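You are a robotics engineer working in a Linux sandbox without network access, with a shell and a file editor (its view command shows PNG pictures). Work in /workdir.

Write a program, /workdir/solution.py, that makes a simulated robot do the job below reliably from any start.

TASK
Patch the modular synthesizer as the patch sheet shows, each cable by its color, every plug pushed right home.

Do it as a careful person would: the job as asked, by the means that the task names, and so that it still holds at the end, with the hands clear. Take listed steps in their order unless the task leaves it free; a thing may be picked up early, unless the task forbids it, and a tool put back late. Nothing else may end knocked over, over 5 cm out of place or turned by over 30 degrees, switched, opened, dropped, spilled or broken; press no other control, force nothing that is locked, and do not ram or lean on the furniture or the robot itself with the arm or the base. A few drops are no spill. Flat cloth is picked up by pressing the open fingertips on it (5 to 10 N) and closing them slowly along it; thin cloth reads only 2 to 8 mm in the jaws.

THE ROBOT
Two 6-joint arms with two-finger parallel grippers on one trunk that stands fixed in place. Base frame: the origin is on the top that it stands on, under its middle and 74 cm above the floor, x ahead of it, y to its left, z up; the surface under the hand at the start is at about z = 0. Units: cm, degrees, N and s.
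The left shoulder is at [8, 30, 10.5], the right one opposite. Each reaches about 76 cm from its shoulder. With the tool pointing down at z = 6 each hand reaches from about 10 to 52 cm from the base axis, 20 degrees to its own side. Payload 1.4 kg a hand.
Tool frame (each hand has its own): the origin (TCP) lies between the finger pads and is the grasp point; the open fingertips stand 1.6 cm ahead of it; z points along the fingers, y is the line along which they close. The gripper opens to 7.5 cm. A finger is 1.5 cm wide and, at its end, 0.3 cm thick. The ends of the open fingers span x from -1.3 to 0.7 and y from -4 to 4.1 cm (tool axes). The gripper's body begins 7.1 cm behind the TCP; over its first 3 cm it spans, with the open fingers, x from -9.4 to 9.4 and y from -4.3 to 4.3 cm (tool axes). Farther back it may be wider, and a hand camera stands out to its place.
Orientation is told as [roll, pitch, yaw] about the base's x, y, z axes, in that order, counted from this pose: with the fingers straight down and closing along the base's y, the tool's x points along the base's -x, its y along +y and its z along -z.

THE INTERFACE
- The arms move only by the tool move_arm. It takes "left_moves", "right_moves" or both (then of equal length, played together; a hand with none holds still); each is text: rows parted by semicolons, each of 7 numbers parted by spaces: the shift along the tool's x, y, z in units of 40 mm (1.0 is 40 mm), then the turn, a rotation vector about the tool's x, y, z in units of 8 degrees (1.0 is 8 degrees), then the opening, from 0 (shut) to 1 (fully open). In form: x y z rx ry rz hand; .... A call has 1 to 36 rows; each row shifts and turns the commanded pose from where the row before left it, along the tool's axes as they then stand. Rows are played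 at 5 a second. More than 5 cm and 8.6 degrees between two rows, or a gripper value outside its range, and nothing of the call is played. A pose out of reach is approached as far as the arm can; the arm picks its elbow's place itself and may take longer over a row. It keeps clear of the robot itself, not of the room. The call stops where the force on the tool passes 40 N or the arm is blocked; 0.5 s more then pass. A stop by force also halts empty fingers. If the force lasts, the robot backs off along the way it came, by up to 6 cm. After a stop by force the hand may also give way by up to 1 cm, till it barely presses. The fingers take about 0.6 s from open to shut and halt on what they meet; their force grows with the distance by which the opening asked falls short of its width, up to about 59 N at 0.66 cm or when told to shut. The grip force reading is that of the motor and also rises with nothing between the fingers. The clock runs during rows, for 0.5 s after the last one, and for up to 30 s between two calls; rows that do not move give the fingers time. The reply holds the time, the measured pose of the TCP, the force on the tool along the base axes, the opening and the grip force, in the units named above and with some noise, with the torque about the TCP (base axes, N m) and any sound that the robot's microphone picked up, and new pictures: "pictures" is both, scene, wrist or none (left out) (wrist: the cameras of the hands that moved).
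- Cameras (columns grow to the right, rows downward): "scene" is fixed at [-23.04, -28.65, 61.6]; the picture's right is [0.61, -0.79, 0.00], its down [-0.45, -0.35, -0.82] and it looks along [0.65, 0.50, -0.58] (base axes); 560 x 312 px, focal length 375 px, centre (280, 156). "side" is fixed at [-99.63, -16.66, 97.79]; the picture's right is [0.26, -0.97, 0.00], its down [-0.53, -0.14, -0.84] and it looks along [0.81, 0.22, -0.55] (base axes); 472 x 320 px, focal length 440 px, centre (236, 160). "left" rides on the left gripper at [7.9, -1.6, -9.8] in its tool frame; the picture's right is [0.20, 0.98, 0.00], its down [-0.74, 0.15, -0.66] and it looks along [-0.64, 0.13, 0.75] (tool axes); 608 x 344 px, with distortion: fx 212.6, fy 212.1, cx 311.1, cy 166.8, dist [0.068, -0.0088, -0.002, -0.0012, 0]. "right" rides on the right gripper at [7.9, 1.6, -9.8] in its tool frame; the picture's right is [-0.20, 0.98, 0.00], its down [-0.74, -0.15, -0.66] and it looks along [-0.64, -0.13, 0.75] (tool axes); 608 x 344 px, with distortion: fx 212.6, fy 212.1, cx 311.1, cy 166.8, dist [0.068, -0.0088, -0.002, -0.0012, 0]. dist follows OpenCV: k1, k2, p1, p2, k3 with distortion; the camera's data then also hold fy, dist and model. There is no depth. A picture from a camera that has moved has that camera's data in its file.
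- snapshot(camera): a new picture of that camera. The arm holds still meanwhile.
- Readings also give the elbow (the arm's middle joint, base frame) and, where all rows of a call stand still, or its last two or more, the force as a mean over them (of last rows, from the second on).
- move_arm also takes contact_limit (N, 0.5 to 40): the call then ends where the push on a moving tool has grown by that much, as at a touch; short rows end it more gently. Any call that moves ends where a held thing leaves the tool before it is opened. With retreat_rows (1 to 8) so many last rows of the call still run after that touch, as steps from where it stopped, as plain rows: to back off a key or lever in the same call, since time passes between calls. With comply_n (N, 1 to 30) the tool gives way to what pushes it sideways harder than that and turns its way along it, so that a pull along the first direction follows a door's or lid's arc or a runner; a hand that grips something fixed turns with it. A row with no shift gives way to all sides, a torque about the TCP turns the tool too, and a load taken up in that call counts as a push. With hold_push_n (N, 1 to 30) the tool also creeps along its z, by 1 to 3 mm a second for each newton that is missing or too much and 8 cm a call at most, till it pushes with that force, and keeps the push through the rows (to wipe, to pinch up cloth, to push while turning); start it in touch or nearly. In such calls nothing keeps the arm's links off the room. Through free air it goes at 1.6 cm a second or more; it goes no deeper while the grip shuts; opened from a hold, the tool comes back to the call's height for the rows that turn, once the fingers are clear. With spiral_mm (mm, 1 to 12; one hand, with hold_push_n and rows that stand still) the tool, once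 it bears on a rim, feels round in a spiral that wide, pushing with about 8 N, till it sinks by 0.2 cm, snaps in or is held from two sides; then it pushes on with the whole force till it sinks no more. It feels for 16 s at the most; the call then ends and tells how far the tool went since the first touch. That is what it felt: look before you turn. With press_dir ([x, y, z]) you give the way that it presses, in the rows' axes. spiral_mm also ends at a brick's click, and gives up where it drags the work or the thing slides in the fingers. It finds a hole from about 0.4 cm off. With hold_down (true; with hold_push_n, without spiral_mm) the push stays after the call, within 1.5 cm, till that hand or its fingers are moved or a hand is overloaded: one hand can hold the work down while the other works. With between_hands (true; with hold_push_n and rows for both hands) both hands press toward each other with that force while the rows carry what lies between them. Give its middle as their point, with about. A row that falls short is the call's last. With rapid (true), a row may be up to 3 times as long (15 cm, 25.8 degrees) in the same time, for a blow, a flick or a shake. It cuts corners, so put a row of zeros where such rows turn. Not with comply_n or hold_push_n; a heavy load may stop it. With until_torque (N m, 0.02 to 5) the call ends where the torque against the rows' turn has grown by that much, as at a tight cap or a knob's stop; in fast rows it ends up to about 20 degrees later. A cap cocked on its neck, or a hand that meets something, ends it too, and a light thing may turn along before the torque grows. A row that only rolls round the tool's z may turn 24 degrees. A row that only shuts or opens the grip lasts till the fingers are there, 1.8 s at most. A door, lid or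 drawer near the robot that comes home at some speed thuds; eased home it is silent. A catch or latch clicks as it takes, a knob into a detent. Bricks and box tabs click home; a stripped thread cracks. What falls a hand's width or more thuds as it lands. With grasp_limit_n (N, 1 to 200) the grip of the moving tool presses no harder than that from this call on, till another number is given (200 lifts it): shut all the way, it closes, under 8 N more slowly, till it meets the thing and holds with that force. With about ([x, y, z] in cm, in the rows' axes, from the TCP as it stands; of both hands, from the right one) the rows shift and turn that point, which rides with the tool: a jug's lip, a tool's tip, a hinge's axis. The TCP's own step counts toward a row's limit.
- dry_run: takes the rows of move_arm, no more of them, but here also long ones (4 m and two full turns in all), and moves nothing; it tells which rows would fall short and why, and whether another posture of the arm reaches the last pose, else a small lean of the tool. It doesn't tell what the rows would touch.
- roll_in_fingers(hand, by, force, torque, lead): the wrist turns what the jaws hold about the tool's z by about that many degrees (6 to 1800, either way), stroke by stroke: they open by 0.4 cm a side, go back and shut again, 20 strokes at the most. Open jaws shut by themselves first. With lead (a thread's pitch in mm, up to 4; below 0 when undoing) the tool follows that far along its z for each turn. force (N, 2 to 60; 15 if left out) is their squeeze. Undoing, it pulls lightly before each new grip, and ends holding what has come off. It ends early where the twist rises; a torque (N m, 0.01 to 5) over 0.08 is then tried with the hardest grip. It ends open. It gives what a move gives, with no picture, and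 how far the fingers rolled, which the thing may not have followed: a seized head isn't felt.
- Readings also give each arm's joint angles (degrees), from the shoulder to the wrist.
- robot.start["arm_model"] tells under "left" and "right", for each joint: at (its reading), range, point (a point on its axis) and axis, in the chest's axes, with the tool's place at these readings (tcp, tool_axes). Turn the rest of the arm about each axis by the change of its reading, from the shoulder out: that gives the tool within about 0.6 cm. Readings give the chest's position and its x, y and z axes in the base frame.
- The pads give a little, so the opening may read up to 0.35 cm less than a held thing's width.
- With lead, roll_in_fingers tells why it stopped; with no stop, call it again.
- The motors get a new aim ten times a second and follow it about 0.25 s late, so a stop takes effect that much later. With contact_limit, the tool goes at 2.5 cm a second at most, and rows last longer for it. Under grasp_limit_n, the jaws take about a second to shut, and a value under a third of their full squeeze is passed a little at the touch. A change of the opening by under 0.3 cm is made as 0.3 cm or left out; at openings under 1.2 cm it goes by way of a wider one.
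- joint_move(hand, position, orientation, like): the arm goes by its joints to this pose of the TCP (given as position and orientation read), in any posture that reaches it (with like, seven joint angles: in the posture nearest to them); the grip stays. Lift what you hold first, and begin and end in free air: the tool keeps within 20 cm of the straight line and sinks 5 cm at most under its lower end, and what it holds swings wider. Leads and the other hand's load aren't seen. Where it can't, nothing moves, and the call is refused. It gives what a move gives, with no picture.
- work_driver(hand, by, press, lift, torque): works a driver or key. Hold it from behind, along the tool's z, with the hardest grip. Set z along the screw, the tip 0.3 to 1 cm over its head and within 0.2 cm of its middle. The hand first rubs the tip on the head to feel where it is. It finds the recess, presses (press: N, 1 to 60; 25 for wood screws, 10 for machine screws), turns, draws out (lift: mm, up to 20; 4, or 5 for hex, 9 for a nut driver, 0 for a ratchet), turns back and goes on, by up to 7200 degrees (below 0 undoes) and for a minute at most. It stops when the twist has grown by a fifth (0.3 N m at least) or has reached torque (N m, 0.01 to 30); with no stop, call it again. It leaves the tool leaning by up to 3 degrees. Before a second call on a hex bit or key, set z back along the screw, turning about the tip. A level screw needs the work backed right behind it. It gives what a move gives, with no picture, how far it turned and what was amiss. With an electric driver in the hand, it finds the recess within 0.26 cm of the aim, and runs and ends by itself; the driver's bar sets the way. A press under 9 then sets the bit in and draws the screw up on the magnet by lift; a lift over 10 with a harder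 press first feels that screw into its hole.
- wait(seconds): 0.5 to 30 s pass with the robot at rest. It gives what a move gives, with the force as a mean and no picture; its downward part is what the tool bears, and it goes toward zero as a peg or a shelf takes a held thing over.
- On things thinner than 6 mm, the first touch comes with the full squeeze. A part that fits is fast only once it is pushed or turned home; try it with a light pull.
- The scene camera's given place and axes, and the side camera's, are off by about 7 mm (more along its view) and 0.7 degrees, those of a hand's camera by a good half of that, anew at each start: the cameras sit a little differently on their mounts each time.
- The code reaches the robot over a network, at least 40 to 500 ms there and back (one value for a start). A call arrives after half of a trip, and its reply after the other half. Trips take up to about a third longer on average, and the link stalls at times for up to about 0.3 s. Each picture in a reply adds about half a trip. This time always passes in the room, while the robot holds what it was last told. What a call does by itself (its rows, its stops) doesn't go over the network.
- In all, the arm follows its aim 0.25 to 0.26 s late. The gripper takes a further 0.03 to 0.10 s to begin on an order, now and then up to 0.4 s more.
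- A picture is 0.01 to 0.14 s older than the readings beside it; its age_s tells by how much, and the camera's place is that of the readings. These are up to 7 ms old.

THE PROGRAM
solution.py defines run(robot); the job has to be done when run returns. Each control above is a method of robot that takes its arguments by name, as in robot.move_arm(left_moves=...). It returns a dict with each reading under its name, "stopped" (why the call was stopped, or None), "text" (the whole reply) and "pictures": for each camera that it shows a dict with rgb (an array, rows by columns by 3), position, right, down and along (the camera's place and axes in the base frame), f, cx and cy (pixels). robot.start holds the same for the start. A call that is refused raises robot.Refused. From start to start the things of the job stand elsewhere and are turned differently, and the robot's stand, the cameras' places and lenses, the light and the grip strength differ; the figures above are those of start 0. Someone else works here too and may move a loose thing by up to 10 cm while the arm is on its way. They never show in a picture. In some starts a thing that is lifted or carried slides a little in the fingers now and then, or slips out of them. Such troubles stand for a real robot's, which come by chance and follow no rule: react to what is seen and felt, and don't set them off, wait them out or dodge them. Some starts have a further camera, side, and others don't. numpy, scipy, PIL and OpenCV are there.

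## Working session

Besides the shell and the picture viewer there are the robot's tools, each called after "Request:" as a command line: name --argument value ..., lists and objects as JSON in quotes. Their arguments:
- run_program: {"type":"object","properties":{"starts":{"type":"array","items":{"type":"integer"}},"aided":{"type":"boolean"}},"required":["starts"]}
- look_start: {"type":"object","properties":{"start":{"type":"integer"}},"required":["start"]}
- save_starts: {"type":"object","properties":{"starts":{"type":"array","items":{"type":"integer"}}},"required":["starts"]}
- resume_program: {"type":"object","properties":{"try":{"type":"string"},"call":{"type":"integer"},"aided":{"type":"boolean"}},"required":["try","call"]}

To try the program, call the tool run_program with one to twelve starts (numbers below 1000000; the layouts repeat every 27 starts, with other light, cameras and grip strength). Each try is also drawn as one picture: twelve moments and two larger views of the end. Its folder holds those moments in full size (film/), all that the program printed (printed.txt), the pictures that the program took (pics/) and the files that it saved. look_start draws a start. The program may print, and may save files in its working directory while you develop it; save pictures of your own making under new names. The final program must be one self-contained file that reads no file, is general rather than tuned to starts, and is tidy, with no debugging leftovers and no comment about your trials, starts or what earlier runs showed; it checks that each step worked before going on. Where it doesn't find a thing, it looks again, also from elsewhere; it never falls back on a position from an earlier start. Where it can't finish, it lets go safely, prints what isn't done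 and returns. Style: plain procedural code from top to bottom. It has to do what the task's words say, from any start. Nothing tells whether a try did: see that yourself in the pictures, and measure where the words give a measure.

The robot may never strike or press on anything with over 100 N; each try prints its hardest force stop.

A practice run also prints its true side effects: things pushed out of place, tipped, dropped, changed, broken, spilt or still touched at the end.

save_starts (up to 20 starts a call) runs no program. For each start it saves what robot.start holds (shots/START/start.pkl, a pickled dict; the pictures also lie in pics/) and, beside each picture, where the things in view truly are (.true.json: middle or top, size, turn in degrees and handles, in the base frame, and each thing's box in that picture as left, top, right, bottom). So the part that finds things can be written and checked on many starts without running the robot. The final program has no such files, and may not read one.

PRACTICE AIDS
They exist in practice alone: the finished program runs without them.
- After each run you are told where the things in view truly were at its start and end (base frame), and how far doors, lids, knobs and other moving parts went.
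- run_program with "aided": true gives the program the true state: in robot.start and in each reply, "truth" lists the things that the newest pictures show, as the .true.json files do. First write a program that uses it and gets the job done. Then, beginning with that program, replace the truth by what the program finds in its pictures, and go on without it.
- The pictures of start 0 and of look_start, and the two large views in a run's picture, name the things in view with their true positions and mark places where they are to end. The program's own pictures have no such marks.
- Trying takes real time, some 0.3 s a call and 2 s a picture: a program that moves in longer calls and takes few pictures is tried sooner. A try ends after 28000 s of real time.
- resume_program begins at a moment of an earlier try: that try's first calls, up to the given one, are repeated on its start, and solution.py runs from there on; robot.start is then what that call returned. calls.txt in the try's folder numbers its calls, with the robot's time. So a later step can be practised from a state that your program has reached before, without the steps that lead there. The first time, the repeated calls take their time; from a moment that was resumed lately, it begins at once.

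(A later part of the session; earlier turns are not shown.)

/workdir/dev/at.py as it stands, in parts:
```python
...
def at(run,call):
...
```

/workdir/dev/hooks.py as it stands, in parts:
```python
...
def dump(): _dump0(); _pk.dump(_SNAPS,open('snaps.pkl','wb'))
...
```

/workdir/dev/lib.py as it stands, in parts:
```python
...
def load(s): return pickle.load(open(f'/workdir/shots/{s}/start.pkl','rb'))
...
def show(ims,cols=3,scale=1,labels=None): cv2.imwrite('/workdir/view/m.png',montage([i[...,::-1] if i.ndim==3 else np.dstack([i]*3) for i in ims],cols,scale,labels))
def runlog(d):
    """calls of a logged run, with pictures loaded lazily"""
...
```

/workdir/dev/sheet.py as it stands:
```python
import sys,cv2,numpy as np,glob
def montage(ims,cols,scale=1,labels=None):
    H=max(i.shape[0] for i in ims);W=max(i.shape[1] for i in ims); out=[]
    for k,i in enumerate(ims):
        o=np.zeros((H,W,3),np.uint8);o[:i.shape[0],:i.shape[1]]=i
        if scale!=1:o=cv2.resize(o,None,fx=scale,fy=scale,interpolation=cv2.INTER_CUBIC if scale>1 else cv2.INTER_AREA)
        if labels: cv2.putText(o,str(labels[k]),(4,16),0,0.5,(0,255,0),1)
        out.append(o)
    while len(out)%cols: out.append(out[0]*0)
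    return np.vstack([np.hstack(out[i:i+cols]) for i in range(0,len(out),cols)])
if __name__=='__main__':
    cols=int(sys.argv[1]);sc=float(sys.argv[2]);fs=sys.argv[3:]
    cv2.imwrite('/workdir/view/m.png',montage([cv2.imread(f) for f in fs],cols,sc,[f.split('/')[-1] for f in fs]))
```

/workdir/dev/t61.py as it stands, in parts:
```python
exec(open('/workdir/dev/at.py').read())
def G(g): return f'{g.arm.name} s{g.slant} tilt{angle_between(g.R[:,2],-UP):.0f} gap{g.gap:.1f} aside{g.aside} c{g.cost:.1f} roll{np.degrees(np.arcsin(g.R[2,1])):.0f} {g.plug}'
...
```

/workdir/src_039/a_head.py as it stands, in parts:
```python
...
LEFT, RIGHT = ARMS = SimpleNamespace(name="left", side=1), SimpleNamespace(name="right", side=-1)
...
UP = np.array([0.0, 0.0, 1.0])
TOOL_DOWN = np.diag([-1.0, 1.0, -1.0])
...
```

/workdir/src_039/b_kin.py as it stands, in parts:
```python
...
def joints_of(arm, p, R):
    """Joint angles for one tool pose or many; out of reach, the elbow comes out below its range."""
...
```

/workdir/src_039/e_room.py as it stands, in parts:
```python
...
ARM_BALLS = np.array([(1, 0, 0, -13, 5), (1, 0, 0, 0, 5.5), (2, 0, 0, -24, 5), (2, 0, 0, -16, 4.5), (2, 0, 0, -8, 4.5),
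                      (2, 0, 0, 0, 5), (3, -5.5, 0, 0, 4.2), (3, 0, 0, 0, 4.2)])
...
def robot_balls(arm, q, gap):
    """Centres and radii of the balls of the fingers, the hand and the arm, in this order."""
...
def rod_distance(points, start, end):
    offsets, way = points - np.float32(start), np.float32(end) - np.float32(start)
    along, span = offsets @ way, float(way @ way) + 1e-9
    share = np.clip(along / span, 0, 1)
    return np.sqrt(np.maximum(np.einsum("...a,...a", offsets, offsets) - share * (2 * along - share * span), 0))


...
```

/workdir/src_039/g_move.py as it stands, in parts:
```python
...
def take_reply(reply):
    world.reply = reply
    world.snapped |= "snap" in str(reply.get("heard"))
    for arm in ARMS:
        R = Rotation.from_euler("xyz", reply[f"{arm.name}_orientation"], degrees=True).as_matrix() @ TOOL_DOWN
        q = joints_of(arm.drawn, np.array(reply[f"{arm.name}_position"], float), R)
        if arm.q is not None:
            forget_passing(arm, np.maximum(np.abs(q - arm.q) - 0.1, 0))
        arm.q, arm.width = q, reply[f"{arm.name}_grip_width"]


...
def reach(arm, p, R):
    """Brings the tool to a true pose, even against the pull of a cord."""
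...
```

```bash
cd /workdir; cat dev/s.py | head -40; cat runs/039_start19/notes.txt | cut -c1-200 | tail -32
```

```text
"""compact summary: s.py RUN... ; one line per attempt that is not a plain success"""
import sys,re,glob,os
for run in sys.argv[1:]:
  for d in sorted(glob.glob(f'/workdir/runs/{run}*')):
    try: L=open(d+'/notes.txt').read().split('\n')
    except FileNotFoundError: continue
    out=[];cur=None;good=[]
    for l in L:
        m=re.match(r'\[(\d+) t(\d+)\] +(.*)',l)
        if not m:
            if 'Error' in l: out.append('  '+l[:150])
            continue
        n,t,r=m.groups()
        if r.startswith('>> plug_in'):
            a=re.findall(r'\w+',r[10:]); cur=dict(n=n,t=int(t),w=a[0][0]+':'+a[1]+a[2],ev=[],pecks=0,laid=0)
        elif cur is None:
            if 'RAISED' in r and 'back_off' in r and out: out[-1]+=' BO!'
            elif 'RAISED' in r and 'lay_down' not in r: out.append(f'  [{n}] '+r[:100])
        elif r.startswith('take'):
            g=re.search(r'<(\w)\w+ s(\S+) t(\d+)',r); w=re.search(r'(\S+)$',r)[1]
            cur['ev'].append(f'{g[1].upper()}s{g[2]}t{g[3]}'+('!' if 'RAISED' in r else f'w{w}'))
        elif r.startswith('lay_down'): cur['ev'].append('lay'+('!' if 'RAISED' in r else '')); cur['laid']+=1
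        elif r.startswith('set_down'): cur['pecks']+=1
        elif r.startswith('insert'): cur['ev'].append(f"p{cur['pecks']-1}")
        elif r.startswith('regrip'): cur['ev'].append('rg')
        elif r.startswith(('STOP','REFUSED')): cur['ev'].append(f'[{n}]'+next((k for k in ('other arm','body','blocked','force','left the tool','REFUSED','out of reach') if k in r),r[:40]))
        elif r.startswith('heard') and 'snap' not in r: cur['ev'].append(f'[{n}]'+r[:20])
        elif r.startswith('plug_in'):
            s=f"{cur['w']} {int(t)-cur['t']}s "+' '.join(cur['ev'])
            if 'RAISED' in r: out.append(f"  [{cur['n']}-{n}] {s} X {r.split('RAISED')[1][:60]}")
            else: good.append(f"{cur['w']}"+('*'*cur['laid'])+f"/{cur['pecks']-1}"+''.join(' '+e for e in cur['ev'] if e.startswith('[')))
            cur=None
    print(d.split('/')[-1],f't={t} calls={n}','ok:',' '.join(good))
    last=None;k=0;shown=0
    for o in out+['']:
        key=re.sub(r'\[[\d-]+\]|\d+s |\w:\w+','',o)
        if key==last: k+=1; continue
        if k: print(f'     x{k} more')
        k=0;last=key;shown+=1
        if o and shown<=int(os.environ.get('N',14)): print(o[:170])
[0 t0] panel_near [view- [ 46.64 -10.56 -48.  ]] -> [ 46.86 -10.53 -48.33] [ 0.23  0.03 -0.33]
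[1 t6] park [right] -> None
[2 t10]    see left 31 [-0.15 -0.04 -0.01] 1.30
[3 t14]    see left 21 [-0.13 -0.46 -0.33] 0.58
[4 t17]    see left 22 [-0.02  0.07  0.24] 0.49
[4 t17] calibrate [left] -> None
[5 t24] park [left] -> None
[6 t30]    see right 19 [0.84 0.04 0.17] 1.78
[7 t33]    see right 25 [-0.31  0.1  -0.21] 0.81
[8 t35]    see right 13 [ 0.24 -0.32 -0.07] 0.55
[8 t35] calibrate [right] -> None
[9 t39]    see right 17 [0.02 0.04 0.06] 0.24
[10 t45] park [right] -> None
[11 t51]    see left - [0. 0. 0.] 0.00
[12 t57] park [left] -> None
[13 t63]    see right - [0. 0. 0.] 0.00
[16 t70] park [right] -> None
[17 t74]    see left - [0. 0. 0.] 0.00
[20 t80] park [left] -> None
[21 t86]    see right 16 [0.07 0.06 0.05] 0.29
[24 t95] park [right] -> None
[25 t100]    see left 19 [0.12 0.09 0.36] 0.89
[27 t100] read_sheet [] RAISED the patch sheet could not be read
```

```bash
cd /workdir && N=22 python3 dev/s.py 039; cat dev/pk.py; ls runs/039_start19/pics | head -40
```

```text
039_start19 t=100 calls=27 ok: 
  [27] read_sheet [] RAISED the patch sheet could not be read
039_start20 t=1284 calls=466 ok: y:out0/3 y:in2/1 r:out2/1 r:in4/1 g:out1/1 g:in6/1 b:out4/1 b:in8/1 w:out6/2 w:in9/1
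039_start21 t=1419 calls=514 ok: y:out0/1 y:in2/2 r:out2/8 r:in4/1 g:out1/2 g:in6/1 b:out4/1 b:in8/1 w:out6/1 w:in9/2
  [263-291] g:in6 94s Ls120t30w1.04 p-1 X  the plug is not to be seen in the fingers
  [454-471] w:in9 47s Rs90t35w1.07 X  a pose is out of reach
039_start22 t=1622 calls=591 ok: y:out0/1 y:in2/1 g:out1/1 g:in6/1 b:out4/1 b:in8/1 w:out6/1 w:in9/1
  [103-117] r:out2 52s [112]body Ls56t34w1.1 [117]out of reach p-1 X  the arm was stopped
  [126-132] r:out2 27s [132]body Rs50t30! X  the arm was stopped
  [136-141] r:out2 19s [141]body Rs56t30! X  the arm was stopped
  [145-150] r:out2 18s [150]body Rs50t34! X  the arm was stopped
  [154-159] r:out2 17s [159]body Rs50t33! X  the arm was stopped
  [163-168] r:out2 17s [168]body Rs50t36! X  the arm was stopped
  [172-176] r:in4 17s [176]body Rs56t31! X  the arm was stopped
  [180-184] r:in4 16s [184]body Rs50t31! X  the arm was stopped
  [188-193] r:in4 19s [193]body Rs56t31! X  the arm was stopped
  [197-202] r:in4 20s [202]body Rs50t32! X  the arm was stopped
  [207-212] r:in4 18s [212]body Rs50t36! X  the arm was stopped
  [217-222] r:in4 17s [222]body Rs56t30! X  the arm was stopped
  [476-481] r:out2 21s [481]body Rs50t31! X  the arm was stopped
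  [485-491] r:out2 22s [491]body Rs44t34! X  the arm was stopped
  [495-500] r:out2 19s [500]body Rs44t35! X  the arm was stopped
  [504-508] r:out2 18s [508]body Rs50t27! X  the arm was stopped
  [512-517] r:out2 20s [517]body Rs56t21! X  the arm was stopped
  [521-526] r:out2 18s [526]body Rs50t28! X  the arm was stopped
  [531-536] r:in4 20s [536]body Rs44t33! X  the arm was stopped
  [540-545] r:in4 19s [545]body Rs44t35! X  the arm was stopped
  [549-554] r:in4 21s [554]body Rs44t34! X  the arm was stopped
  [558-563] r:in4 19s [563]body Rs50t29! X  the arm was stopped
039_start23 t=1527 calls=540 ok: y:out0/1 y:in2/2 r:out2/2 r:in4/1 g:out1/2 g:in6/3 b:out4/2 b:in8/1 [391]heard thud w:out6/3 w:in9/5
  [59-77] y:in2 43s Ls130t47w1.05 X  the grip is too near an end of the plug
  [127-139] r:out2 36s [135]force Ls130t40w1.01 [139]force X  the arm was stopped
  [412-421] w:out6 24s Ls56t32! X  the grip is too near an end of the plug
039_start24 t=2452 calls=946 ok: y:out0/1 [35]out of reach y:in2/2 r:out2/2 r:in4/4 [272]out of reach g:out1/1 b:out4/2 b:in8/4 w:out6/1 w:in9/1
  [161-183] r:in4 57s Ls120t45w1.06 X  the grip is too near an end of the plug
  [186-237] r:in4 143s Ls56t34w1.09 [203]out of reach [217]out of reach [231]out of reach p-1 X  the plug did not find the jack
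  [353-370] g:in6 43s Ls90t0w1.06 X  the plug is not where it was
     x2 more
  [407-421] g:in6 31s Ls110t20w1.06 X  the plug is not where it was
     x1 more
  [442-456] g:in6 31s Ls90t0w1.06 X  the plug is not where it was
  [570-586] w:out6 57s Ls90t0! X  the fingers did not close on the plug's body
  [633-659] w:in9 98s Ls61t7w1.09 p-1 X  the plug is not to be seen in the fingers
  [664-779] w:in9 310s Ls61t34w1.09 p17 X  the plug did not find the jack
  [824-838] g:in6 37s Ls120t30w1.06 X  the plug is not where it was
  [841-857] g:in6 41s Ls130t35w1.06 X  the plug is not where it was
  [860-874] g:in6 34s Ls100t22w1.06 X  the plug is not where it was
  [877-904] g:in6 70s Ls110t20w1.06 p-1 X  the plug is not where it was
  [907-921] g:in6 31s Ls80t3w1.06 X  the plug is not where it was
  [924-939] g:in6 34s Ls80t10w1.09 X  the plug is not where it was
039_start25 t=5840 calls=1448 ok: y:out0/1 y:in2/1 r:out2/4 r:in4/1 g:out1/1 g:in6/2 b:out4/2 b:in8/4 w:out6/1
  [231-247] g:in6 52s Rs100t10w1.06 X  the plug is not where it was
  [250-264] g:in6 39s Rs90t0w1.09 X  the plug is not where it was
  [267-281] g:in6 37s Rs70t20w1.06 X  the plug is not where it was
  [403-407] b:in8 16s  X  the plug is out of reach
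     x1 more
  [535-623] w:in9 289s Rs90t11w1.06 p6 X  the plug did not find the jack
  [628-736] w:in9 361s Rs90t3w1.09 p11 X  the plug did not find the jack
  [740-809] w:in9 335s [750]out of reach rg X  the fingers found no plug in the jack
  [812-855] w:in9 226s Rs100t14! X  the plug is not where it was
  [858-929] w:in9 381s rg X  the fingers found no plug in the jack
     x5 more
  [1302-1371] w:in9 343s [1316]out of reach rg X  the fingers found no plug in the jack
  [1374-1440] w:in9 317s rg X  the fingers found no plug in the jack
039_start26 t=8896 calls=2660 ok: y:in2/1
  [15-44] y:out0 86s Rs90t0w1.07 p-1 X  the plug is not to be seen in the fingers
  [49-86] y:out0 137s Rs56t34w1.07 p-1 X  the plug is not to be seen in the fingers
  [91-125] y:out0 117s Rs56t34w1.04 p-1 X  the plug is not to be seen in the fingers
  [130-148] y:out0 66s Rs61t33w1.04 p-1 X  the plug is not to be seen in the fingers
  [153-171] y:out0 64s Rs56t29w1.07 p-1 X  the plug is not to be seen in the fingers
  [176-204] y:out0 85s Rs80t13w1.07 p-1 X  the plug is not to be seen in the fingers
  [209-284] y:in2 260s Rs56t28w1.07 p5 X  the plug is not to be seen in the fingers
  [289-307] y:in2 61s Rs56t34w1.07 p-1 X  the plug is not to be seen in the fingers
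  [312-378] y:in2 192s Rs90t0w1.07 [326]out of reach p5 X  the plug is not to be seen in the fingers
  [383-401] y:in2 68s Rs50t29w1.07 p-1 X  the plug is not to be seen in the fingers
  [445-467] r:out2 83s Ls56t34w1.07 p-1 X  the plug is not to be seen in the fingers
  [472-497] r:out2 103s Rs56t30w1.07 p-1 X  the plug is not to be seen in the fingers
  [502-520] r:out2 61s Rs56t34w1.07 p-1 X  the plug is not to be seen in the fingers
  [525-542] r:out2 62s Rs56t18w1.07 p-1 X  the plug is not to be seen in the fingers
  [547-564] r:out2 58s Rs56t21w1.07 p-1 X  the plug is not to be seen in the fingers
  [569-591] r:out2 86s Rs56t28w1.11 p-1 X  the plug is not to be seen in the fingers
  [596-604] r:in4 26s Rs56t26! X  the fingers did not close on the plug's body
  [607-625] r:in4 61s Rs56t30w1.07 p-1 X  the plug is not to be seen in the fingers
  [630-647] r:in4 60s Rs44t28w1.07 p-1 X  the plug is not to be seen in the fingers
  [652-680] r:in4 84s Rs100t6w1.04 p-1 X  the plug is not to be seen in the fingers
  [685-703] r:in4 65s Rs36t34w1.04 p-1 X  the plug is not to be seen in the fingers
  [708-726] r:in4 62s Rs56t34w0.96 p-1 X  the plug is not to be seen in the fingers
039_start27 t=3601 calls=1362 ok: y:out0/16 y:in2/3 r:out2/4 r:in4/4 g:out1/10 g:in6/10 b:out4/10 b:in8/5 w:out6/1 w:in9/7
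  [250-364] r:in4 306s Ls90t13w1.06 p17 X  the plug did not find the jack
  [435-559] g:out1 319s Ls90t0w1.08 p17 X  the plug did not find the jack
  [728-775] b:out4 120s Ls56t34w1.1 p4 X  the plug is not in the jack
  [780-887] b:out4 281s Ls56t34w1.06 p17 X  the plug did not find the jack
     x1 more
  [1105-1123] b:in8 41s Ls120t33w1.04 X  the grip is too near an end of the plug
  [1126-1154] b:in8 76s Ls90t0w1.06 p-1 X  the plug is not to be seen in the fingers
039_start37 t=1877 calls=604 ok: y:out0/3 y:in2/9 r:out2/5 r:in4/3 g:out1/3 g:in6/1 b:out4/3 b:in8/1 w:out6/3 w:in9/1
  [306-319] g:in6 31s Rs90t4w1.06 [319]force X  the arm was stopped
  [546-551] w:in9 24s Rs90t20! X  the plug is not where it was
039_start41 t=1480 calls=552 ok: y:out0/4 y:in2/1 r:out2/2 r:in4/1 g:out1/1 g:in6/2 b:out4/-1 b:in8/3 w:out6/4 w:in9/4
  [9-61] y:out0 138s Rs90t0w1.07 p2 [60]force X  the plug is not in the jack
  [304-331] b:out4 82s Rs61t36w1.0 p1 [331]left the tool X  the arm was stopped
  [394-433] w:out6 116s Rs90t0w1.05 p0 X  the plug is not to be seen in the fingers
039_start42 t=1241 calls=453 ok: y:out0/1 y:in2/1 r:out2/1 r:in4/7 g:out1/1 g:in6/1 b:out4/1 b:in8/1 w:out6/2 w:in9/1
"""pk.py RUN n,n,n [RUN n,n] : montage of the pictures of some calls; env C (cols) S (scale)"""
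exec(open('/workdir/dev/lib.py').read())
import os
A=sys.argv[1:]; ims=[];labs=[]
for r,ns in zip(A[::2],A[1::2]):
    ns=list(map(int,ns.split(','))); n=0
    for e in runlog(r)[1:]:
        if e[0]=='call':
            n+=1
            if n in ns:
                for k,p in e[3].get('pictures',{}).items():
                    ims.append(cv2.resize(np.uint8(255*(withrgb(p)['rgb']/255.)**(1/1.3)),(608,344))); labs.append(f'{r[-2:]} {n} {k}')
show(ims,int(os.environ.get('C',3)),float(os.environ.get('S',.75)),labs)
000_left.json
000_left.png
000_right.json
000_right.png
000_scene.json
000_scene.png
000_side.json
000_side.png
003_left.json
003_left.png
004_left.json
004_left.png
006_left.json
006_left.png
009_right.json
009_right.png
011_right.json
011_right.png
012_right.json
012_right.png
014_right.json
014_right.png
017_left.json
017_left.png
021_right.json
021_right.png
023_scene.json
023_scene.png
024_side.json
024_side.png
027_left.json
027_left.png
028_scene.json
028_scene.png
029_side.json
029_side.png
032_right.json
032_right.png
034_scene.json
034_scene.png
```

```bash
cd /workdir && cat dev/lib.py dev/at.py; cd dev && python3 pk.py 039_start19 9,11,13,14,15,17,21,25
```

```text
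import glob,pickle,json,time,sys
import numpy as np
np.set_printoptions(suppress=True,linewidth=200,precision=2)
for f in sorted(glob.glob('/workdir/src/[a-y]_*.py')): exec(compile(open(f).read(),f,'exec'))
from sheet import montage
def load(s): return pickle.load(open(f'/workdir/shots/{s}/start.pkl','rb'))
def truth(s):
    T={}
    for f in glob.glob(f'/workdir/shots/{s}/pics/*true.json'):
        for t in json.load(open(f))['things']: T[t['name'],tuple(t['centre'])]=t
    return list(T.values())
def show(ims,cols=3,scale=1,labels=None): cv2.imwrite('/workdir/view/m.png',montage([i[...,::-1] if i.ndim==3 else np.dstack([i]*3) for i in ims],cols,scale,labels))
def runlog(d):
    """calls of a logged run, with pictures loaded lazily"""
    import os
    d=d if d.startswith('/') else glob.glob(f'/workdir/runs/{d}*')[0]
    L=pickle.load(open(d+'/log.pkl','rb')); files=sorted(f for f in glob.glob(d+'/pics/*.png') if not os.path.basename(f).startswith('000'))
    files.sort(key=lambda f:int(os.path.basename(f).split('_')[0])); k=0
    for e in L:
        if e[0]=='call':
            for n,p in e[3].get('pictures',{}).items():
                assert files[k].endswith(n+'.png'),(files[k],n); p['file']=files[k]; k+=1
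    return L
def withrgb(p): return p if 'rgb' in p else dict(p,rgb=cv2.imread(p['file'])[...,::-1])
def replay(name,upto=10**9):
    """runs the filter over a logged run; yields (call number, view, reply)"""
    L=runlog(name); begin(Fake(L[0][1])); n=0
    for e in L[1:]:
        if e[0]!='call': continue
        n+=1; r=e[3]
        if n>upto: return
        if 'clock' in r:
            before=[a.q for a in ARMS]; take_reply(dict(r,pictures={}))
            for a,b in zip(ARMS,before): a.way=np.clip(a.way+(a.q-b)/0.3,-1,1)
        for a in ARMS:
            if a.name in r.get('pictures',{}):
                world.reply['pictures']={a.name:withrgb(r['pictures'][a.name])}; yield n,a,r
exec(open('/workdir/dev/fake.py').read())
def draw_plug(im,view,plug,col=(255,0,255),k=1,off=(0,0)):
    a,_=outline_pixels(view,plug[None],0.)
    for p in np.vstack([a[0],project(view,(plug[:3]+TIP*plug[3:])[None])]): cv2.circle(im,tuple(np.round((p-off+.5)*k*8-4).astype(int).tolist()),8,col,-1,cv2.LINE_AA,3)
def crop_plug(view,plugs,half=45,k=3,gain=1):
    c=np.clip(np.round(project(view,plugs[0][None,:3])[0]).astype(int),half,np.array(view['grey'].shape[::-1])-half)-half
    im=cv2.resize(np.uint8(255*(view['rgb'][c[1]:c[1]+2*half,c[0]:c[0]+2*half]/255.)**(1/gain)),None,fx=k,fy=k,interpolation=cv2.INTER_CUBIC)
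    for p,col in zip(plugs,((255,0,255),(0,255,255),(0,255,0))): draw_plug(im,view,p,col,k,c)
    return im
def loadview(v,f):
    rgb=np.ascontiguousarray(cv2.imread(f)[...,::-1]); return dict(v,rgb=rgb,grey=rgb.astype(np.float32).mean(2))
def snap(run,call):
    name,a,w,l,r=pickle.loads(pickle.load(open(f'/workdir/runs/{run}/snaps.pkl','rb'))[call]); vars(world).update(w); vars(LEFT).update(l); vars(RIGHT).update(r); return a
"""at(run,call): restores the state nearest before a call and takes that call's readings"""
exec(open('/workdir/dev/lib.py').read())
import re
def at(run,call):
    S=pickle.load(open(f'/workdir/runs/{run}/snaps.pkl','rb')); snap(run,max(k for k in S if k<=call))
    L=runlog(run); m=re.search(r'RESUMED (\d+)',open(f'/workdir/runs/{run}/notes.txt').readline()); n=int(m.group(1)) if m else 0; last=None
    for e in L[1:]:
        if e[0]=='call':
            n+=1
            if n>call: break
            if 'clock' in e[3]: last=e
        if e[0]=='keep' and e[1]=='see': set_state(e[2]['state']); world.filled=e[2]['filled']
    st=world.state.copy(); take_reply(dict(last[3],pictures={})); set_state(st); return last
def seen(run,call):
    """the hand view of a call, as see() returned it"""
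    at(run,call); n=0
    for e in runlog(run)[1:]:
        if e[0]=='call': n+=1; last=e[3] if e[3].get('pictures') else last if n>1 else None
        if e[0]=='keep' and e[1]=='see' and n==call:
            k=e[2]; arm=LEFT if k['arm']=='left' else RIGHT; arm.width=k['width']; world.reply['pictures']={arm.name:withrgb(last['pictures'][arm.name])}
            return dict(hand_view(arm),p=k['p'],R=k['R'])
```

View /workdir/view/m.png

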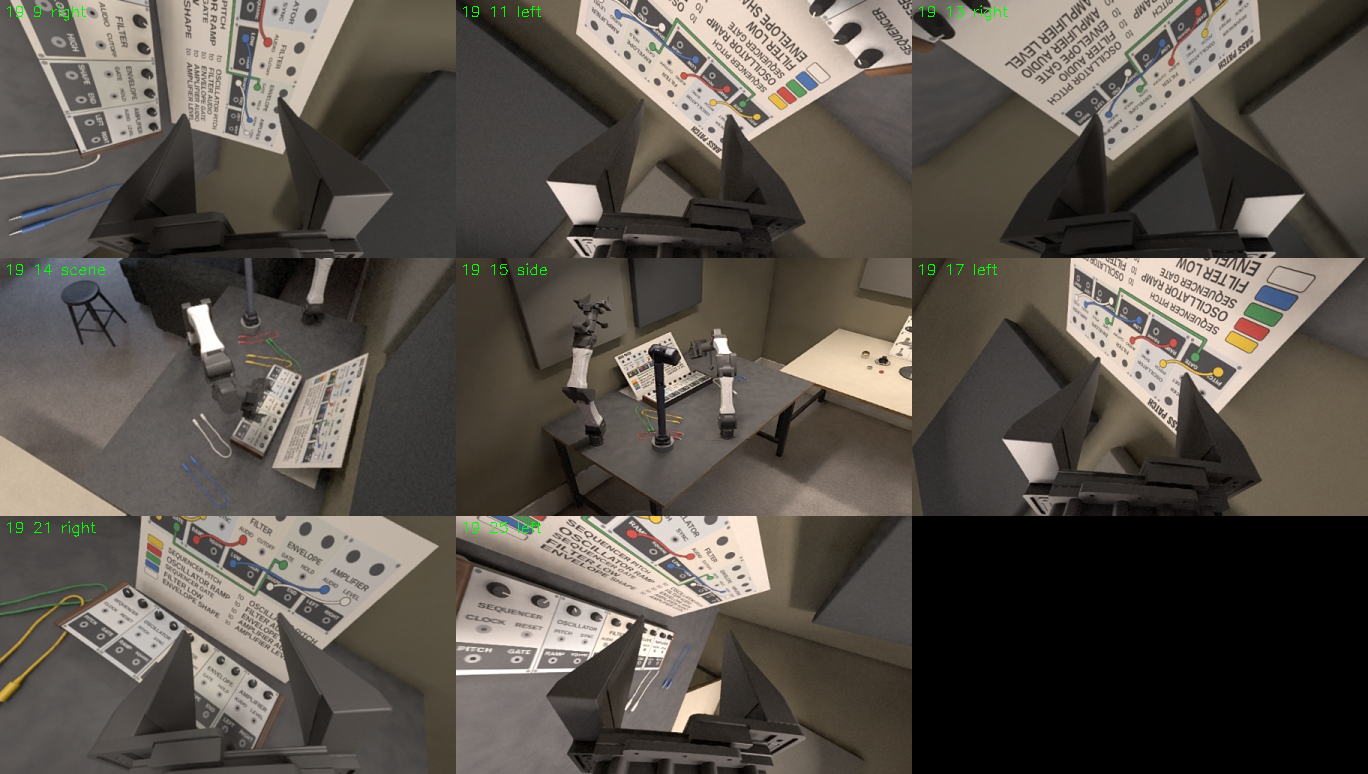

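```bash
cd /workdir && cat dev/nn.sh; dev/nn.sh 039_start22 98 142 'STOP|take|locate|lay_down|choose|plug_in|back_off|close_on' 330
```

```text
#!/bin/bash
# nn.sh RUN a b pattern width
awk -v a=$2 -v b=$3 '{n=$1; gsub(/[^0-9]/,"",n); if (n+0>=a && n+0<=b) print}' runs/$1/notes.txt | grep -E "$4" | cut -c1-${5:-170}
[103 t306] plug_in [yellow [in 2]] -> None
[103 t306] >> plug_in [red [out 2]]
[108 t328] locate [red] -> [[10.89 14.52  0.6  -0.95 -0.3   0.  ] [ 9.7  18.14  0.6  -0.96 -0.3   0.  ]] [([9.5, 17.7, 0.6], -73.0, 90), ([10.6, 14.1, 0.6], -73.0, 90)]
[108 t328] choose_grasp [[[10.89 14.52  0.6  -0.95 -0.3   0.  ] [ 9.7  18.14  0.6  -0.96 -0.3   0.  ]] red dict 0.00] -> <left s56 t34 c1.8 [ 9.7  18.14  0.6  -0.96 -0.3   0.  ]>
[112 t341] STOP None ["left hand out of reach, approached as far as the arm can: row 2 (row 2: the arm would meet the robot's body; short by 0.4 cm and 2.0 degrees)"]
[115 t346] close_on [left [ 9.7  17.81  0.6  -0.95 -0.31  0.  ] True] -> None [-0.24 -0.18  1.06  0.81  0.    0.58] 1.1 z4.6 al-90 sd2 ht35 slant55/54 w1.1 F-0 g59
[115 t346] take [<left s56 t34 c1.8 [ 9.7  18.14  0.6  -0.96 -0.3   0.  ]> red] -> None [-0.24 -0.18  1.06  0.81  0.    0.58] 1.1
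[117 t352] STOP None ['right hand out of reach, approached as far as the arm can: row 25 (row 25: joint 4 at its end (1 is at the shoulder); short by 0.4 cm and 2.0 degrees)']
[117 t358] plug_in [red [out 2]] RAISED the arm was stopped
[122 t371] STOP None ["left hand out of reach, approached as far as the arm can: row 8 (row 8: the arm would meet the robot's body; short by 0.4 cm and 0.0 degrees)"]
[122 t374] lay_down [left dict] RAISED the arm was stopped
[126 t379] back_off [left [out 2]] -> None
[126 t379] >> plug_in [red [out 2]]
[130 t397] locate [red] -> [[  4.89 -15.9    0.83  -0.98   0.05  -0.17] [17.63 -0.86  0.69  0.04  1.   -0.06]] [([4.1, -15.9, 0.8], -95.0, 80), ([17.1, -1.0, 0.8], 179.0, 84)]
[130 t397] choose_grasp [[[  4.89 -15.9    0.83  -0.98   0.05  -0.17] [17.63 -0.86  0.69  0.04  1.   -0.06]] red dict 0.60] -> <right s50 t30 c0.3 [  4.89 -15.9    0.83  -0.98   0.05  -0.17]>
[132 t405] STOP None ["right hand out of reach, approached as far as the arm can: row 1 (row 1: the arm would meet the robot's body; short by 0.5 cm and 0.0 degrees)"]
[132 t406] take [<right s50 t30 c0.3 [  4.89 -15.9    0.83  -0.98   0.05  -0.17]> red] RAISED the arm was stopped
[132 t406] plug_in [red [out 2]] RAISED the arm was stopped
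[136 t411] back_off [right [out 2]] -> None
[136 t411] >> plug_in [red [out 2]]
[139 t421] locate [red] -> [[  5.01 -15.79   0.7   -1.     0.02  -0.07] [17.59 -0.98  0.77  0.04  0.99 -0.12]] [([4.1, -15.9, 0.8], -95.0, 80), ([17.1, -1.0, 0.8], 179.0, 84)]
[139 t421] choose_grasp [[[  5.01 -15.79   0.7   -1.     0.02  -0.07] [17.59 -0.98  0.77  0.04  0.99 -0.12]] red dict 1.20] -> <right s56 t30 c1.2 [  5.01 -15.79   0.7   -1.     0.02  -0.07]>
[141 t429] STOP None ["right hand out of reach, approached as far as the arm can: row 3 (row 3: the arm would meet the robot's body; short by 1.0 cm and 0.0 degrees)"]
[141 t430] take [<right s56 t30 c1.2 [  5.01 -15.79   0.7   -1.     0.02  -0.07]> red] RAISED the arm was stopped
[141 t430] plug_in [red [out 2]] RAISED the arm was stopped
```

```bash
cd /workdir && cat > dev/t62.py <<'E'
exec(open('/workdir/dev/at.py').read())
import os
for d in sorted(glob.glob('/workdir/runs/03[5-9]_start*')):
    run=os.path.basename(d)
    if not os.path.exists(d+'/notes.txt'): continue
    t=open(d+'/notes.txt').read()
    ms=re.findall(r'\[(\d+) t\d+\] STOP.*?(left|right) hand out of reach.*?: row \d+.*?\(row \d+: ([^;]*);',t)
    if not ms: continue
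    try: L=[e for e in runlog(run)[1:] if e[0]=='call']
    except Exception as e: print(run,'err'); continue
    seenk={}
    for n,a,why in ms:
        k=why[:22]; seenk[k]=seenk.get(k,0)+1
        if seenk[k]>4: continue
        r=L[int(n)-1][3]; arm=LEFT if a=='left' else RIGHT
        arm.drawn=SimpleNamespace(base=np.array([6,30*arm.side,10.5]),axes=np.eye(3)); arm.base=arm.drawn.base; arm.axes=np.eye(3)
        R=Rotation.from_euler('xyz',r[a+'_orientation'],degrees=True).as_matrix()@TOOL_DOWN; p=np.array(r[a+'_position']); q=joints_of(arm.drawn,p,R)
        c,rad=robot_balls(arm,q,3.0); hand=slice(0,-len(ARM_BALLS))
        own=(rod_distance(c[hand],arm.base*[1,1,0],arm.base+UP*3)-7-rad[hand]).min()
        pole=(np.minimum(rod_distance(c,(0,0,0),(0,0,7))-5.9,rod_distance(c,(0,0,7),(-18,0,80))-5.5)-rad).min()
        print(run[1:],n,a[0],why[:34].replace('the arm would meet the ',''),'p',p.round(0),'q',q.round(0),f'own{own:.1f} pole{pole:.1f}')
E
python3 dev/t62.py
```

```text
35_start2 547 r robot's bod p [ 10. -20.   2.] q [ 20.   1. 144.  63. -20.  31.] own1.3 pole14.4
35_start2 552 r robot's bod p [ 11. -20.   3.] q [ 19.  -2. 142.  66. -20.  31.] own1.7 pole14.7
35_start2 762 r joint 4 at its end (1 is at the sh p [ 34. -21.  18.] q [-11.   4. 104.  87. -41. 103.] own13.0 pole22.6
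35_start2 778 l joint 4 at its end (1 is at the sh p [-3. 43. 12.] q [123. -11. 117.  86.  13.  76.] own6.8 pole19.9
35_start2 934 l joint 4 at its end (1 is at the sh p [-1. 19. 21.] q [-124.  -45.  115.   86.   14.   74.] own5.8 pole11.5
35_start2 1109 l robot's bod p [ 7. 41.  8.] q [106. -16. 133.  83.  27.  74.] own1.8 pole17.5
35_start6 109 r robot's bod p [ 3. -6.  3.] q [ 62.  -2. 144.  41. -38.  87.] own8.3 pole-0.6
35_start6 111 r robot's bod p [ 3. -7.  4.] q [ 62.  -3. 144.  43. -38.  87.] own8.2 pole-0.6
35_start6 124 r robot's bod p [ 2. -7.  3.] q [ 63.  -3. 147.  38. -39.  91.] own7.6 pole-0.9
35_start6 126 r robot's bod p [ 2. -7.  3.] q [ 63.  -3. 147.  39. -39.  91.] own7.6 pole-0.8
38_start10 530 r joint 4, 5 at its end (1 is at the p [ 27. -36.  24.] q [-65. -27. 126.  84. -86. -94.] own5.4 pole11.3
39_start22 112 l robot's bod p [10. 17.  2.] q [-26.   3. 144.  59.  27. -39.] own2.6 pole11.7
39_start22 117 r joint 4 at its end (1 is at the sh p [ 12. -15.  28.] q [ 94. -33.  95.  86.  27.   0.] own9.2 pole10.0
39_start22 122 l robot's bod p [  3. -17.   5.] q [-76.  39.  85.  48.  40. -99.] own32.2 pole7.2
39_start22 132 r robot's bod p [  6. -17.   7.] q [ 47.  -8. 138.  74. -22.  48.] own2.6 pole8.5
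39_start22 141 r robot's bod p [  6. -16.   5.] q [ 47.  -6. 139.  69. -22.  48.] own2.9 pole8.1
39_start24 35 l the arm can't take that pose from  p [31. 40.  3.] q [  0.  33. 103.  73. -27.  42.] own16.9 pole24.7
39_start24 203 l the arm can't take that pose from  p [24. 26.  3.] q [-46.  16. 128.  65. -26.  41.] own8.5 pole17.1
39_start24 217 l the arm can't take that pose from  p [24. 26.  3.] q [-46.  15. 128.  64. -27.  42.] own8.6 pole16.9
39_start24 231 l the arm can't take that pose from  p [24. 26.  3.] q [-46.  15. 129.  64. -27.  42.] own8.4 pole16.7
39_start25 750 l joint 4 at its end (1 is at the sh p [ 9.  3. 16.] q [-46.  10. 116.  87.  55. -71.] own11.6 pole4.6
39_start25 1316 l joint 4 at its end (1 is at the sh p [ 1. 13. 20.] q [-92. -35. 115.  85.  31. 104.] own8.7 pole5.6
39_start26 326 r the arm can't take that pose from  p [ 16. -14.   2.] q [ 51.  28. 109.  76.  -7.   6.] own9.5 pole12.3
39_start26 2487 r robot's bod p [ 12. -22.   7.] q [ 50.   7. 125.  81.   1.  12.] own2.3 pole13.8
39_start26 2496 r robot's bod p [ 12. -21.   7.] q [ 55.   4. 126.  80.   4.  21.] own2.2 pole12.5
39_start26 2498 r robot's bod p [ 12. -21.   7.] q [ 55.   4. 126.  80.   4.  21.] own2.3 pole12.5
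39_start26 2503 r robot's bod p [ 12. -21.   7.] q [ 55.   4. 126.  80.   4.  21.] own2.3 pole12.5
```

```bash
cd /workdir && cat > dev/t63.py <<'E'
exec(open('/workdir/dev/at.py').read())
import os
rows=[]
for arm in ARMS: arm.drawn=SimpleNamespace(base=np.array([6,30*arm.side,10.5]),axes=np.eye(3)); arm.base=arm.drawn.base; arm.axes=np.eye(3)
for d in sorted(glob.glob('/workdir/runs/03[5-9]_start*')):
    run=os.path.basename(d)
    try: L=[e for e in pickle.load(open(d+'/log.pkl','rb'))[1:] if e[0]=='call']
    except Exception as e: continue
    for n,e in enumerate(L,1):
        r=e[3]
        if 'clock' not in r: continue
        for arm in ARMS:
            a=arm.name
            if a+'_moves' not in e[2]: continue
            R=Rotation.from_euler('xyz',r[a+'_orientation'],degrees=True).as_matrix()@TOOL_DOWN; p=np.array(r[a+'_position'])
            rows.append((run,n,arm.side,p,R,"robot's body" in r['text'],r[a+'_grip_width']))
pickle.dump(rows,open('/workdir/dev/poses.pkl','wb'))
P=np.array([r[3] for r in rows]); R=np.array([r[4] for r in rows]); bad=np.array([r[5] for r in rows]); print(len(P),bad.sum())
pts={'tcp':(0,0,0),'flare':(-9.4,0,-6),'body':(-4.4,0,-9),'wrist':(-4.4,0,-16.6),'cam':(8,0,-10),'mid':(0,0,-7)}
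def dist(pt):
    x=P+R@np.array(pt,float); return np.minimum(*(rod_distance(x,(6,30*s,0),(6,30*s,10.5)) for s in (1,-1)))
D={k:dist(v) for k,v in pts.items()}
pole=rod_distance(P,(0,0,0),(0,0,10))<12
last=None
for i in np.flatnonzero(bad&~pole):
    key=(rows[i][0],round(D['tcp'][i]),round(D['flare'][i]))
    if key!=last: print(rows[i][0][1:],rows[i][1],' '.join(f'{k} {v[i]:.1f}' for k,v in D.items()),'z',P[i,2],'w',rows[i][6])
    last=key
print('ok min',' '.join(f'{k} {np.sort(v[~bad])[[0,5,20,100]].round(1)}' for k,v in D.items()))
E
python3 dev/t63.py
```

```text
20617 0
ok min tcp [ 9.5 10.4 10.7 12.1] flare [13.4 13.7 14.9 16.5] body [13.3 14.8 15.2 15.8] wrist [15.4 16.4 17.1 18.6] cam [ 9.   9.5 10.3 11.9] mid [11.9 12.5 13.3 14.2]
```

```bash
cd /workdir && python3 - <<'E'
import pickle
L=[e for e in pickle.load(open('/workdir/runs/039_start22/log.pkl','rb'))[1:] if e[0]=='call']
print(list(L[111][3].keys())); 
E
cat dev/wrap.py | head -60
```

```text
['stopped', 'text', 'clock', 'left_position', 'left_orientation', 'left_contact_force', 'left_torque', 'left_grip_width', 'left_grip_force', 'left_joint angles', 'left_elbow', 'left hand out of reach, approached as far as the arm can', 'right_position', 'right_orientation', 'right_contact_force', 'right_torque', 'right_grip_width', 'right_grip_force', 'right_joint angles', 'right_elbow', "left joints allow a turn about the tool's z of", 'chest position', 'chest axes', 'truth', 'pictures']

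# ======== dev wrapper
import pickle as _pk, time as _tm, traceback as _tb, os as _os
np.set_printoptions(suppress=True, precision=2, linewidth=200)
_LOG = []
_OUT = [None]
_BASE = [0]
def note(*a):
    if _OUT[0] is None: _OUT[0] = open('notes.txt', 'w')
    print(f'[{sum(1 for e in _LOG if e[0] == "call")+_BASE[0]} t{world.reply.get("clock",0):.0f}]', *a, file=_OUT[0], flush=True)
def keep(tag, **k): _LOG.append(('keep', tag, k))
class _Proxy:
    def __init__(s, r): s.r = r; s.start = r.start; s.Refused = r.Refused; _LOG.append(('start', r.start))
    def __getattr__(s, n):
        def f(**k):
            try: r = getattr(s.r, n)(**k)
            except s.r.Refused as e:
                _LOG.append(('call', n, k, {'refused': str(e)})); note('REFUSED', n, e); raise
            c = dict(r); c['pictures'] = {a: {x: y for x, y in p.items() if x != 'rgb'} for a, p in r.get('pictures', {}).items()}
            if 'truth' in c: c['truth'] = [{x: t.get(x) for x in ('name', 'centre', 'yaw', 'tilt')} for t in c['truth'] if 'plug' in t['name'] or 'synth' in t['name']]
            c['text'] = c.get('text', '')[:0]
            _LOG.append(('call', n, k, c))
            if r.get('stopped') or 'out of reach' in r.get('text',''): note('STOP', r['stopped'], [l for l in r['text'].split('\n') if 'out of reach' in l])
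            if r.get('heard'): note('heard', r['heard'])
            return r
        return f
def dump(): _pk.dump(_LOG, open('log.pkl', 'wb'))
_run = run
def run(robot):
    t = _tm.process_time()
    try: _run(_Proxy(robot))
    except Exception:
        note(_tb.format_exc()); print('CRASH', _tb.format_exc()[-150:])
    dump(); print('cpu', round(_tm.process_time() - t), 'calls', sum(1 for e in _LOG if e[0] == 'call'))
```

```bash
cd /workdir && sed -i "s/\"robot's body\" in r\['text'\]/\"robot's body\" in str([v for k,v in r.items() if 'out of reach' in k])/" dev/t63.py && python3 dev/t63.py
```

```text
20617 57
35_start2 547 tcp 10.8 flare 16.6 body 14.7 wrist 18.2 cam 11.5 mid 11.9 z 2.42 w 1.08
35_start2 1109 tcp 10.7 flare 18.9 body 16.2 wrist 21.0 cam 12.8 mid 12.5 z 7.86 w 2.58
39_start22 112 tcp 13.5 flare 17.0 body 15.6 wrist 18.5 cam 13.9 mid 13.7 z 2.18 w 2.95
39_start22 122 tcp 13.0 flare 18.4 body 17.2 wrist 21.2 cam 15.0 mid 14.5 z 4.6 w 1.1
39_start22 132 tcp 13.4 flare 16.5 body 15.6 wrist 19.8 cam 17.2 mid 14.2 z 7.12 w 3.02
39_start22 141 tcp 13.7 flare 17.0 body 15.8 wrist 19.5 cam 16.5 mid 14.3 z 5.46 w 3.02
39_start22 159 tcp 13.4 flare 16.3 body 15.4 wrist 18.9 cam 16.0 mid 13.9 z 4.68 w 1.81
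39_start22 168 tcp 13.8 flare 20.0 body 18.7 wrist 23.4 cam 17.3 mid 16.0 z 7.18 w 3.71
39_start22 176 tcp 14.0 flare 18.2 body 16.7 wrist 20.9 cam 16.9 mid 14.8 z 7.27 w 3.02
39_start22 193 tcp 13.7 flare 16.9 body 15.7 wrist 19.5 cam 16.6 mid 14.2 z 5.84 w 3.02
39_start22 202 tcp 13.4 flare 16.1 body 15.2 wrist 18.6 cam 16.0 mid 13.8 z 4.78 w 1.81
39_start22 212 tcp 13.6 flare 16.8 body 15.9 wrist 19.8 cam 16.6 mid 14.3 z 6.0 w 3.02
39_start22 222 tcp 13.3 flare 17.5 body 15.4 wrist 19.3 cam 15.2 mid 13.4 z 7.61 w 3.02
39_start22 481 tcp 14.0 flare 16.7 body 15.6 wrist 18.9 cam 16.4 mid 14.3 z 4.43 w 2.99
39_start22 491 tcp 13.9 flare 16.3 body 15.5 wrist 18.6 cam 15.8 mid 14.2 z 3.2 w 1.79
39_start22 500 tcp 13.9 flare 16.8 body 15.9 wrist 19.4 cam 16.4 mid 14.4 z 4.82 w 2.99
39_start22 508 tcp 13.7 flare 13.7 body 13.3 wrist 17.1 cam 17.8 mid 13.3 z 6.8 w 3.69
39_start22 517 tcp 13.7 flare 16.6 body 15.4 wrist 19.4 cam 17.4 mid 14.2 z 6.49 w 2.99
39_start22 526 tcp 13.7 flare 16.4 body 15.3 wrist 19.0 cam 16.7 mid 14.1 z 5.51 w 2.99
39_start22 536 tcp 13.9 flare 16.7 body 15.8 wrist 19.2 cam 16.5 mid 14.3 z 4.84 w 2.99
39_start22 582 tcp 14.0 flare 16.4 body 15.7 wrist 18.7 cam 15.7 mid 14.3 z 2.81 w 1.79
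39_start26 2487 tcp 10.6 flare 21.6 body 19.2 wrist 24.6 cam 13.3 mid 14.6 z 6.88 w 3.0
39_start26 2496 tcp 10.7 flare 21.5 body 18.9 wrist 24.3 cam 13.3 mid 14.4 z 7.0 w 3.0
39_start26 2498 tcp 10.7 flare 21.5 body 19.0 wrist 24.3 cam 13.2 mid 14.5 z 6.95 w 3.0
39_start26 2576 tcp 10.5 flare 21.4 body 19.0 wrist 24.5 cam 13.4 mid 14.5 z 7.15 w 3.0
39_start26 2594 tcp 10.8 flare 21.6 body 19.1 wrist 24.4 cam 13.3 mid 14.6 z 7.06 w 1.78
ok min tcp [ 9.5 10.4 10.9 12.4] flare [13.4 14.1 15.  16.6] body [13.3 14.8 15.3 16. ] wrist [15.4 16.4 17.1 18.7] cam [ 9.   9.5 10.3 11.9] mid [12.  12.5 13.4 14.3]
```

```bash
cd /workdir/dev && python3 - <<'E'
exec(open('/workdir/dev/lib.py').read())
ims=[cv2.imread(f)[...,::-1] for f in ['/workdir/runs/039_start22/pics/000_scene.png','/workdir/runs/039_start26/pics/000_scene.png']+sorted(glob.glob('/workdir/runs/039_start22/pics/1[3-9]*_right.png'))[:2]]
show([cv2.resize(np.uint8(255*(i/255.)**.7),(608,344)) for i in ims],2,1)
E
```

```text
(no output)
```

View /workdir/view/m.png

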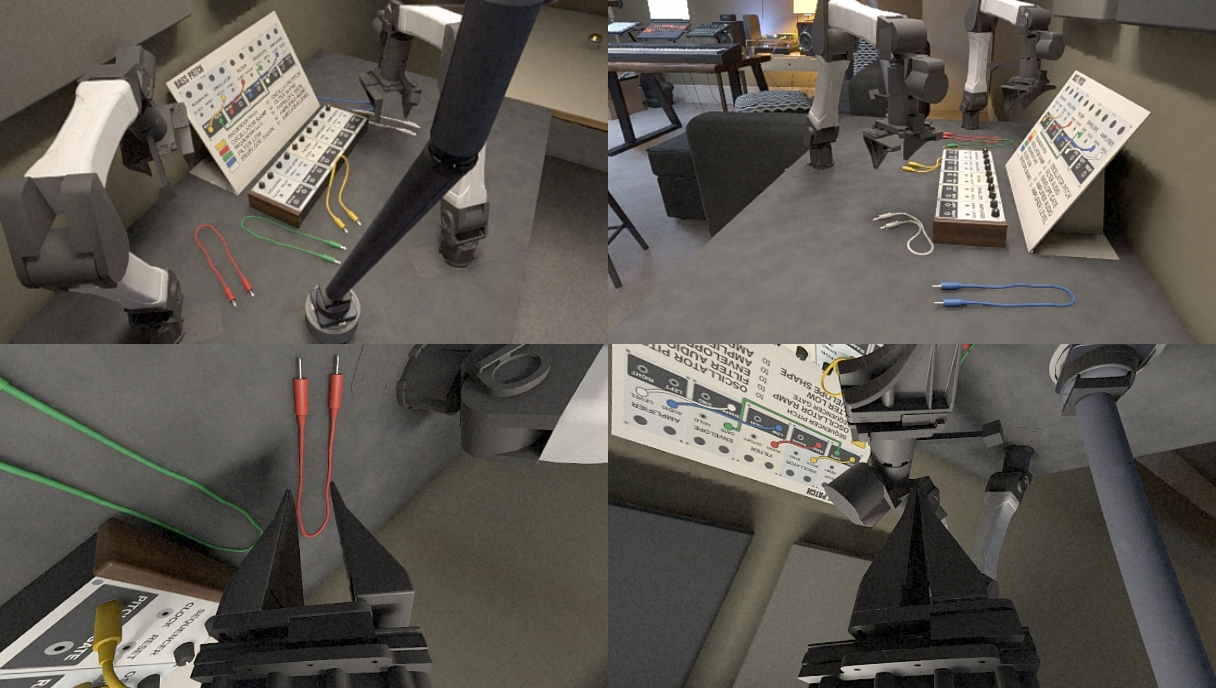

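```bash
cd /workdir/dev && python3 - <<'E'
exec(open('/workdir/dev/lib.py').read())
for run in ('039_start22','039_start25','039_start24'):
    L=pickle.load(open(f'/workdir/runs/{run}/log.pkl','rb'))
    print([j['range'] for j in L[0][1]['arm_model']['left']['joints']] if 'joints' in L[0][1]['arm_model']['left'] else L[0][1]['arm_model']['left'].keys())
rows=pickle.load(open('/workdir/dev/poses.pkl','rb'))
for arm in ARMS: arm.base=np.array([6,30*arm.side,10.5]); arm.axes=np.eye(3)
Q=np.array([joints_of(LEFT if r[2]==1 else RIGHT,r[3],r[4]) for r in rows]); print(np.sort(Q,0)[[0,5,30,-30,-5,-1]])
E
cd ..; grep -h "joint 4\|take that pose" runs/039*/notes.txt | cut -c1-260
```

```text
dict_keys(['at', 'range', 'point', 'axis', 'slides', 'tcp', 'tool_axes'])
dict_keys(['at', 'range', 'point', 'axis', 'slides', 'tcp', 'tool_axes'])
dict_keys(['at', 'range', 'point', 'axis', 'slides', 'tcp', 'tool_axes'])
[[-140.84  -48.94   16.27  -68.12  -86.24 -114.61]
 [-137.52  -47.98   20.01  -60.98  -71.35 -114.  ]
 [-114.56  -46.71   27.5   -42.84  -64.44 -111.42]
 [  91.     61.9   154.5    86.6    67.59  111.69]
 [ 137.56   71.91  158.88   88.2    70.7   115.08]
 [ 140.45   72.42  159.09   88.98   71.62  115.95]]
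[117 t352] STOP None ['right hand out of reach, approached as far as the arm can: row 25 (row 25: joint 4 at its end (1 is at the shoulder); short by 0.4 cm and 2.0 degrees)']
[35 t110] STOP None ["left hand out of reach, approached as far as the arm can: row 1 (row 1: the arm can't take that pose from this posture; short by 0.0 cm and 3.0 degrees)"]
[203 t532] STOP None ["left hand out of reach, approached as far as the arm can: row 1 (row 1: the arm can't take that pose from this posture; short by 0.0 cm and 3.0 degrees)"]
[217 t574] STOP None ["left hand out of reach, approached as far as the arm can: row 1 (row 1: the arm can't take that pose from this posture; short by 0.0 cm and 3.0 degrees)"]
[231 t615] STOP None ["left hand out of reach, approached as far as the arm can: row 1 (row 1: the arm can't take that pose from this posture; short by 0.0 cm and 4.0 degrees)"]
[272 t727] STOP None ["left hand out of reach, approached as far as the arm can: row 1 (row 1: the arm can't take that pose from this posture; short by 0.0 cm and 3.0 degrees)"]
[750 t2388] STOP None ['left hand out of reach, approached as far as the arm can: row 15 (row 15: joint 4 at its end (1 is at the shoulder); short by 0.8 cm and 3.0 degrees)']
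[1316 t5209] STOP None ['left hand out of reach, approached as far as the arm can: row 4 (row 4: joint 4 at its end (1 is at the shoulder); short by 0.5 cm and 0.0 degrees)']
[326 t1077] STOP None ["right hand out of reach, approached as far as the arm can: row 1 (row 1: the arm can't take that pose from this posture; short by 0.0 cm and 3.0 degrees)"]
```

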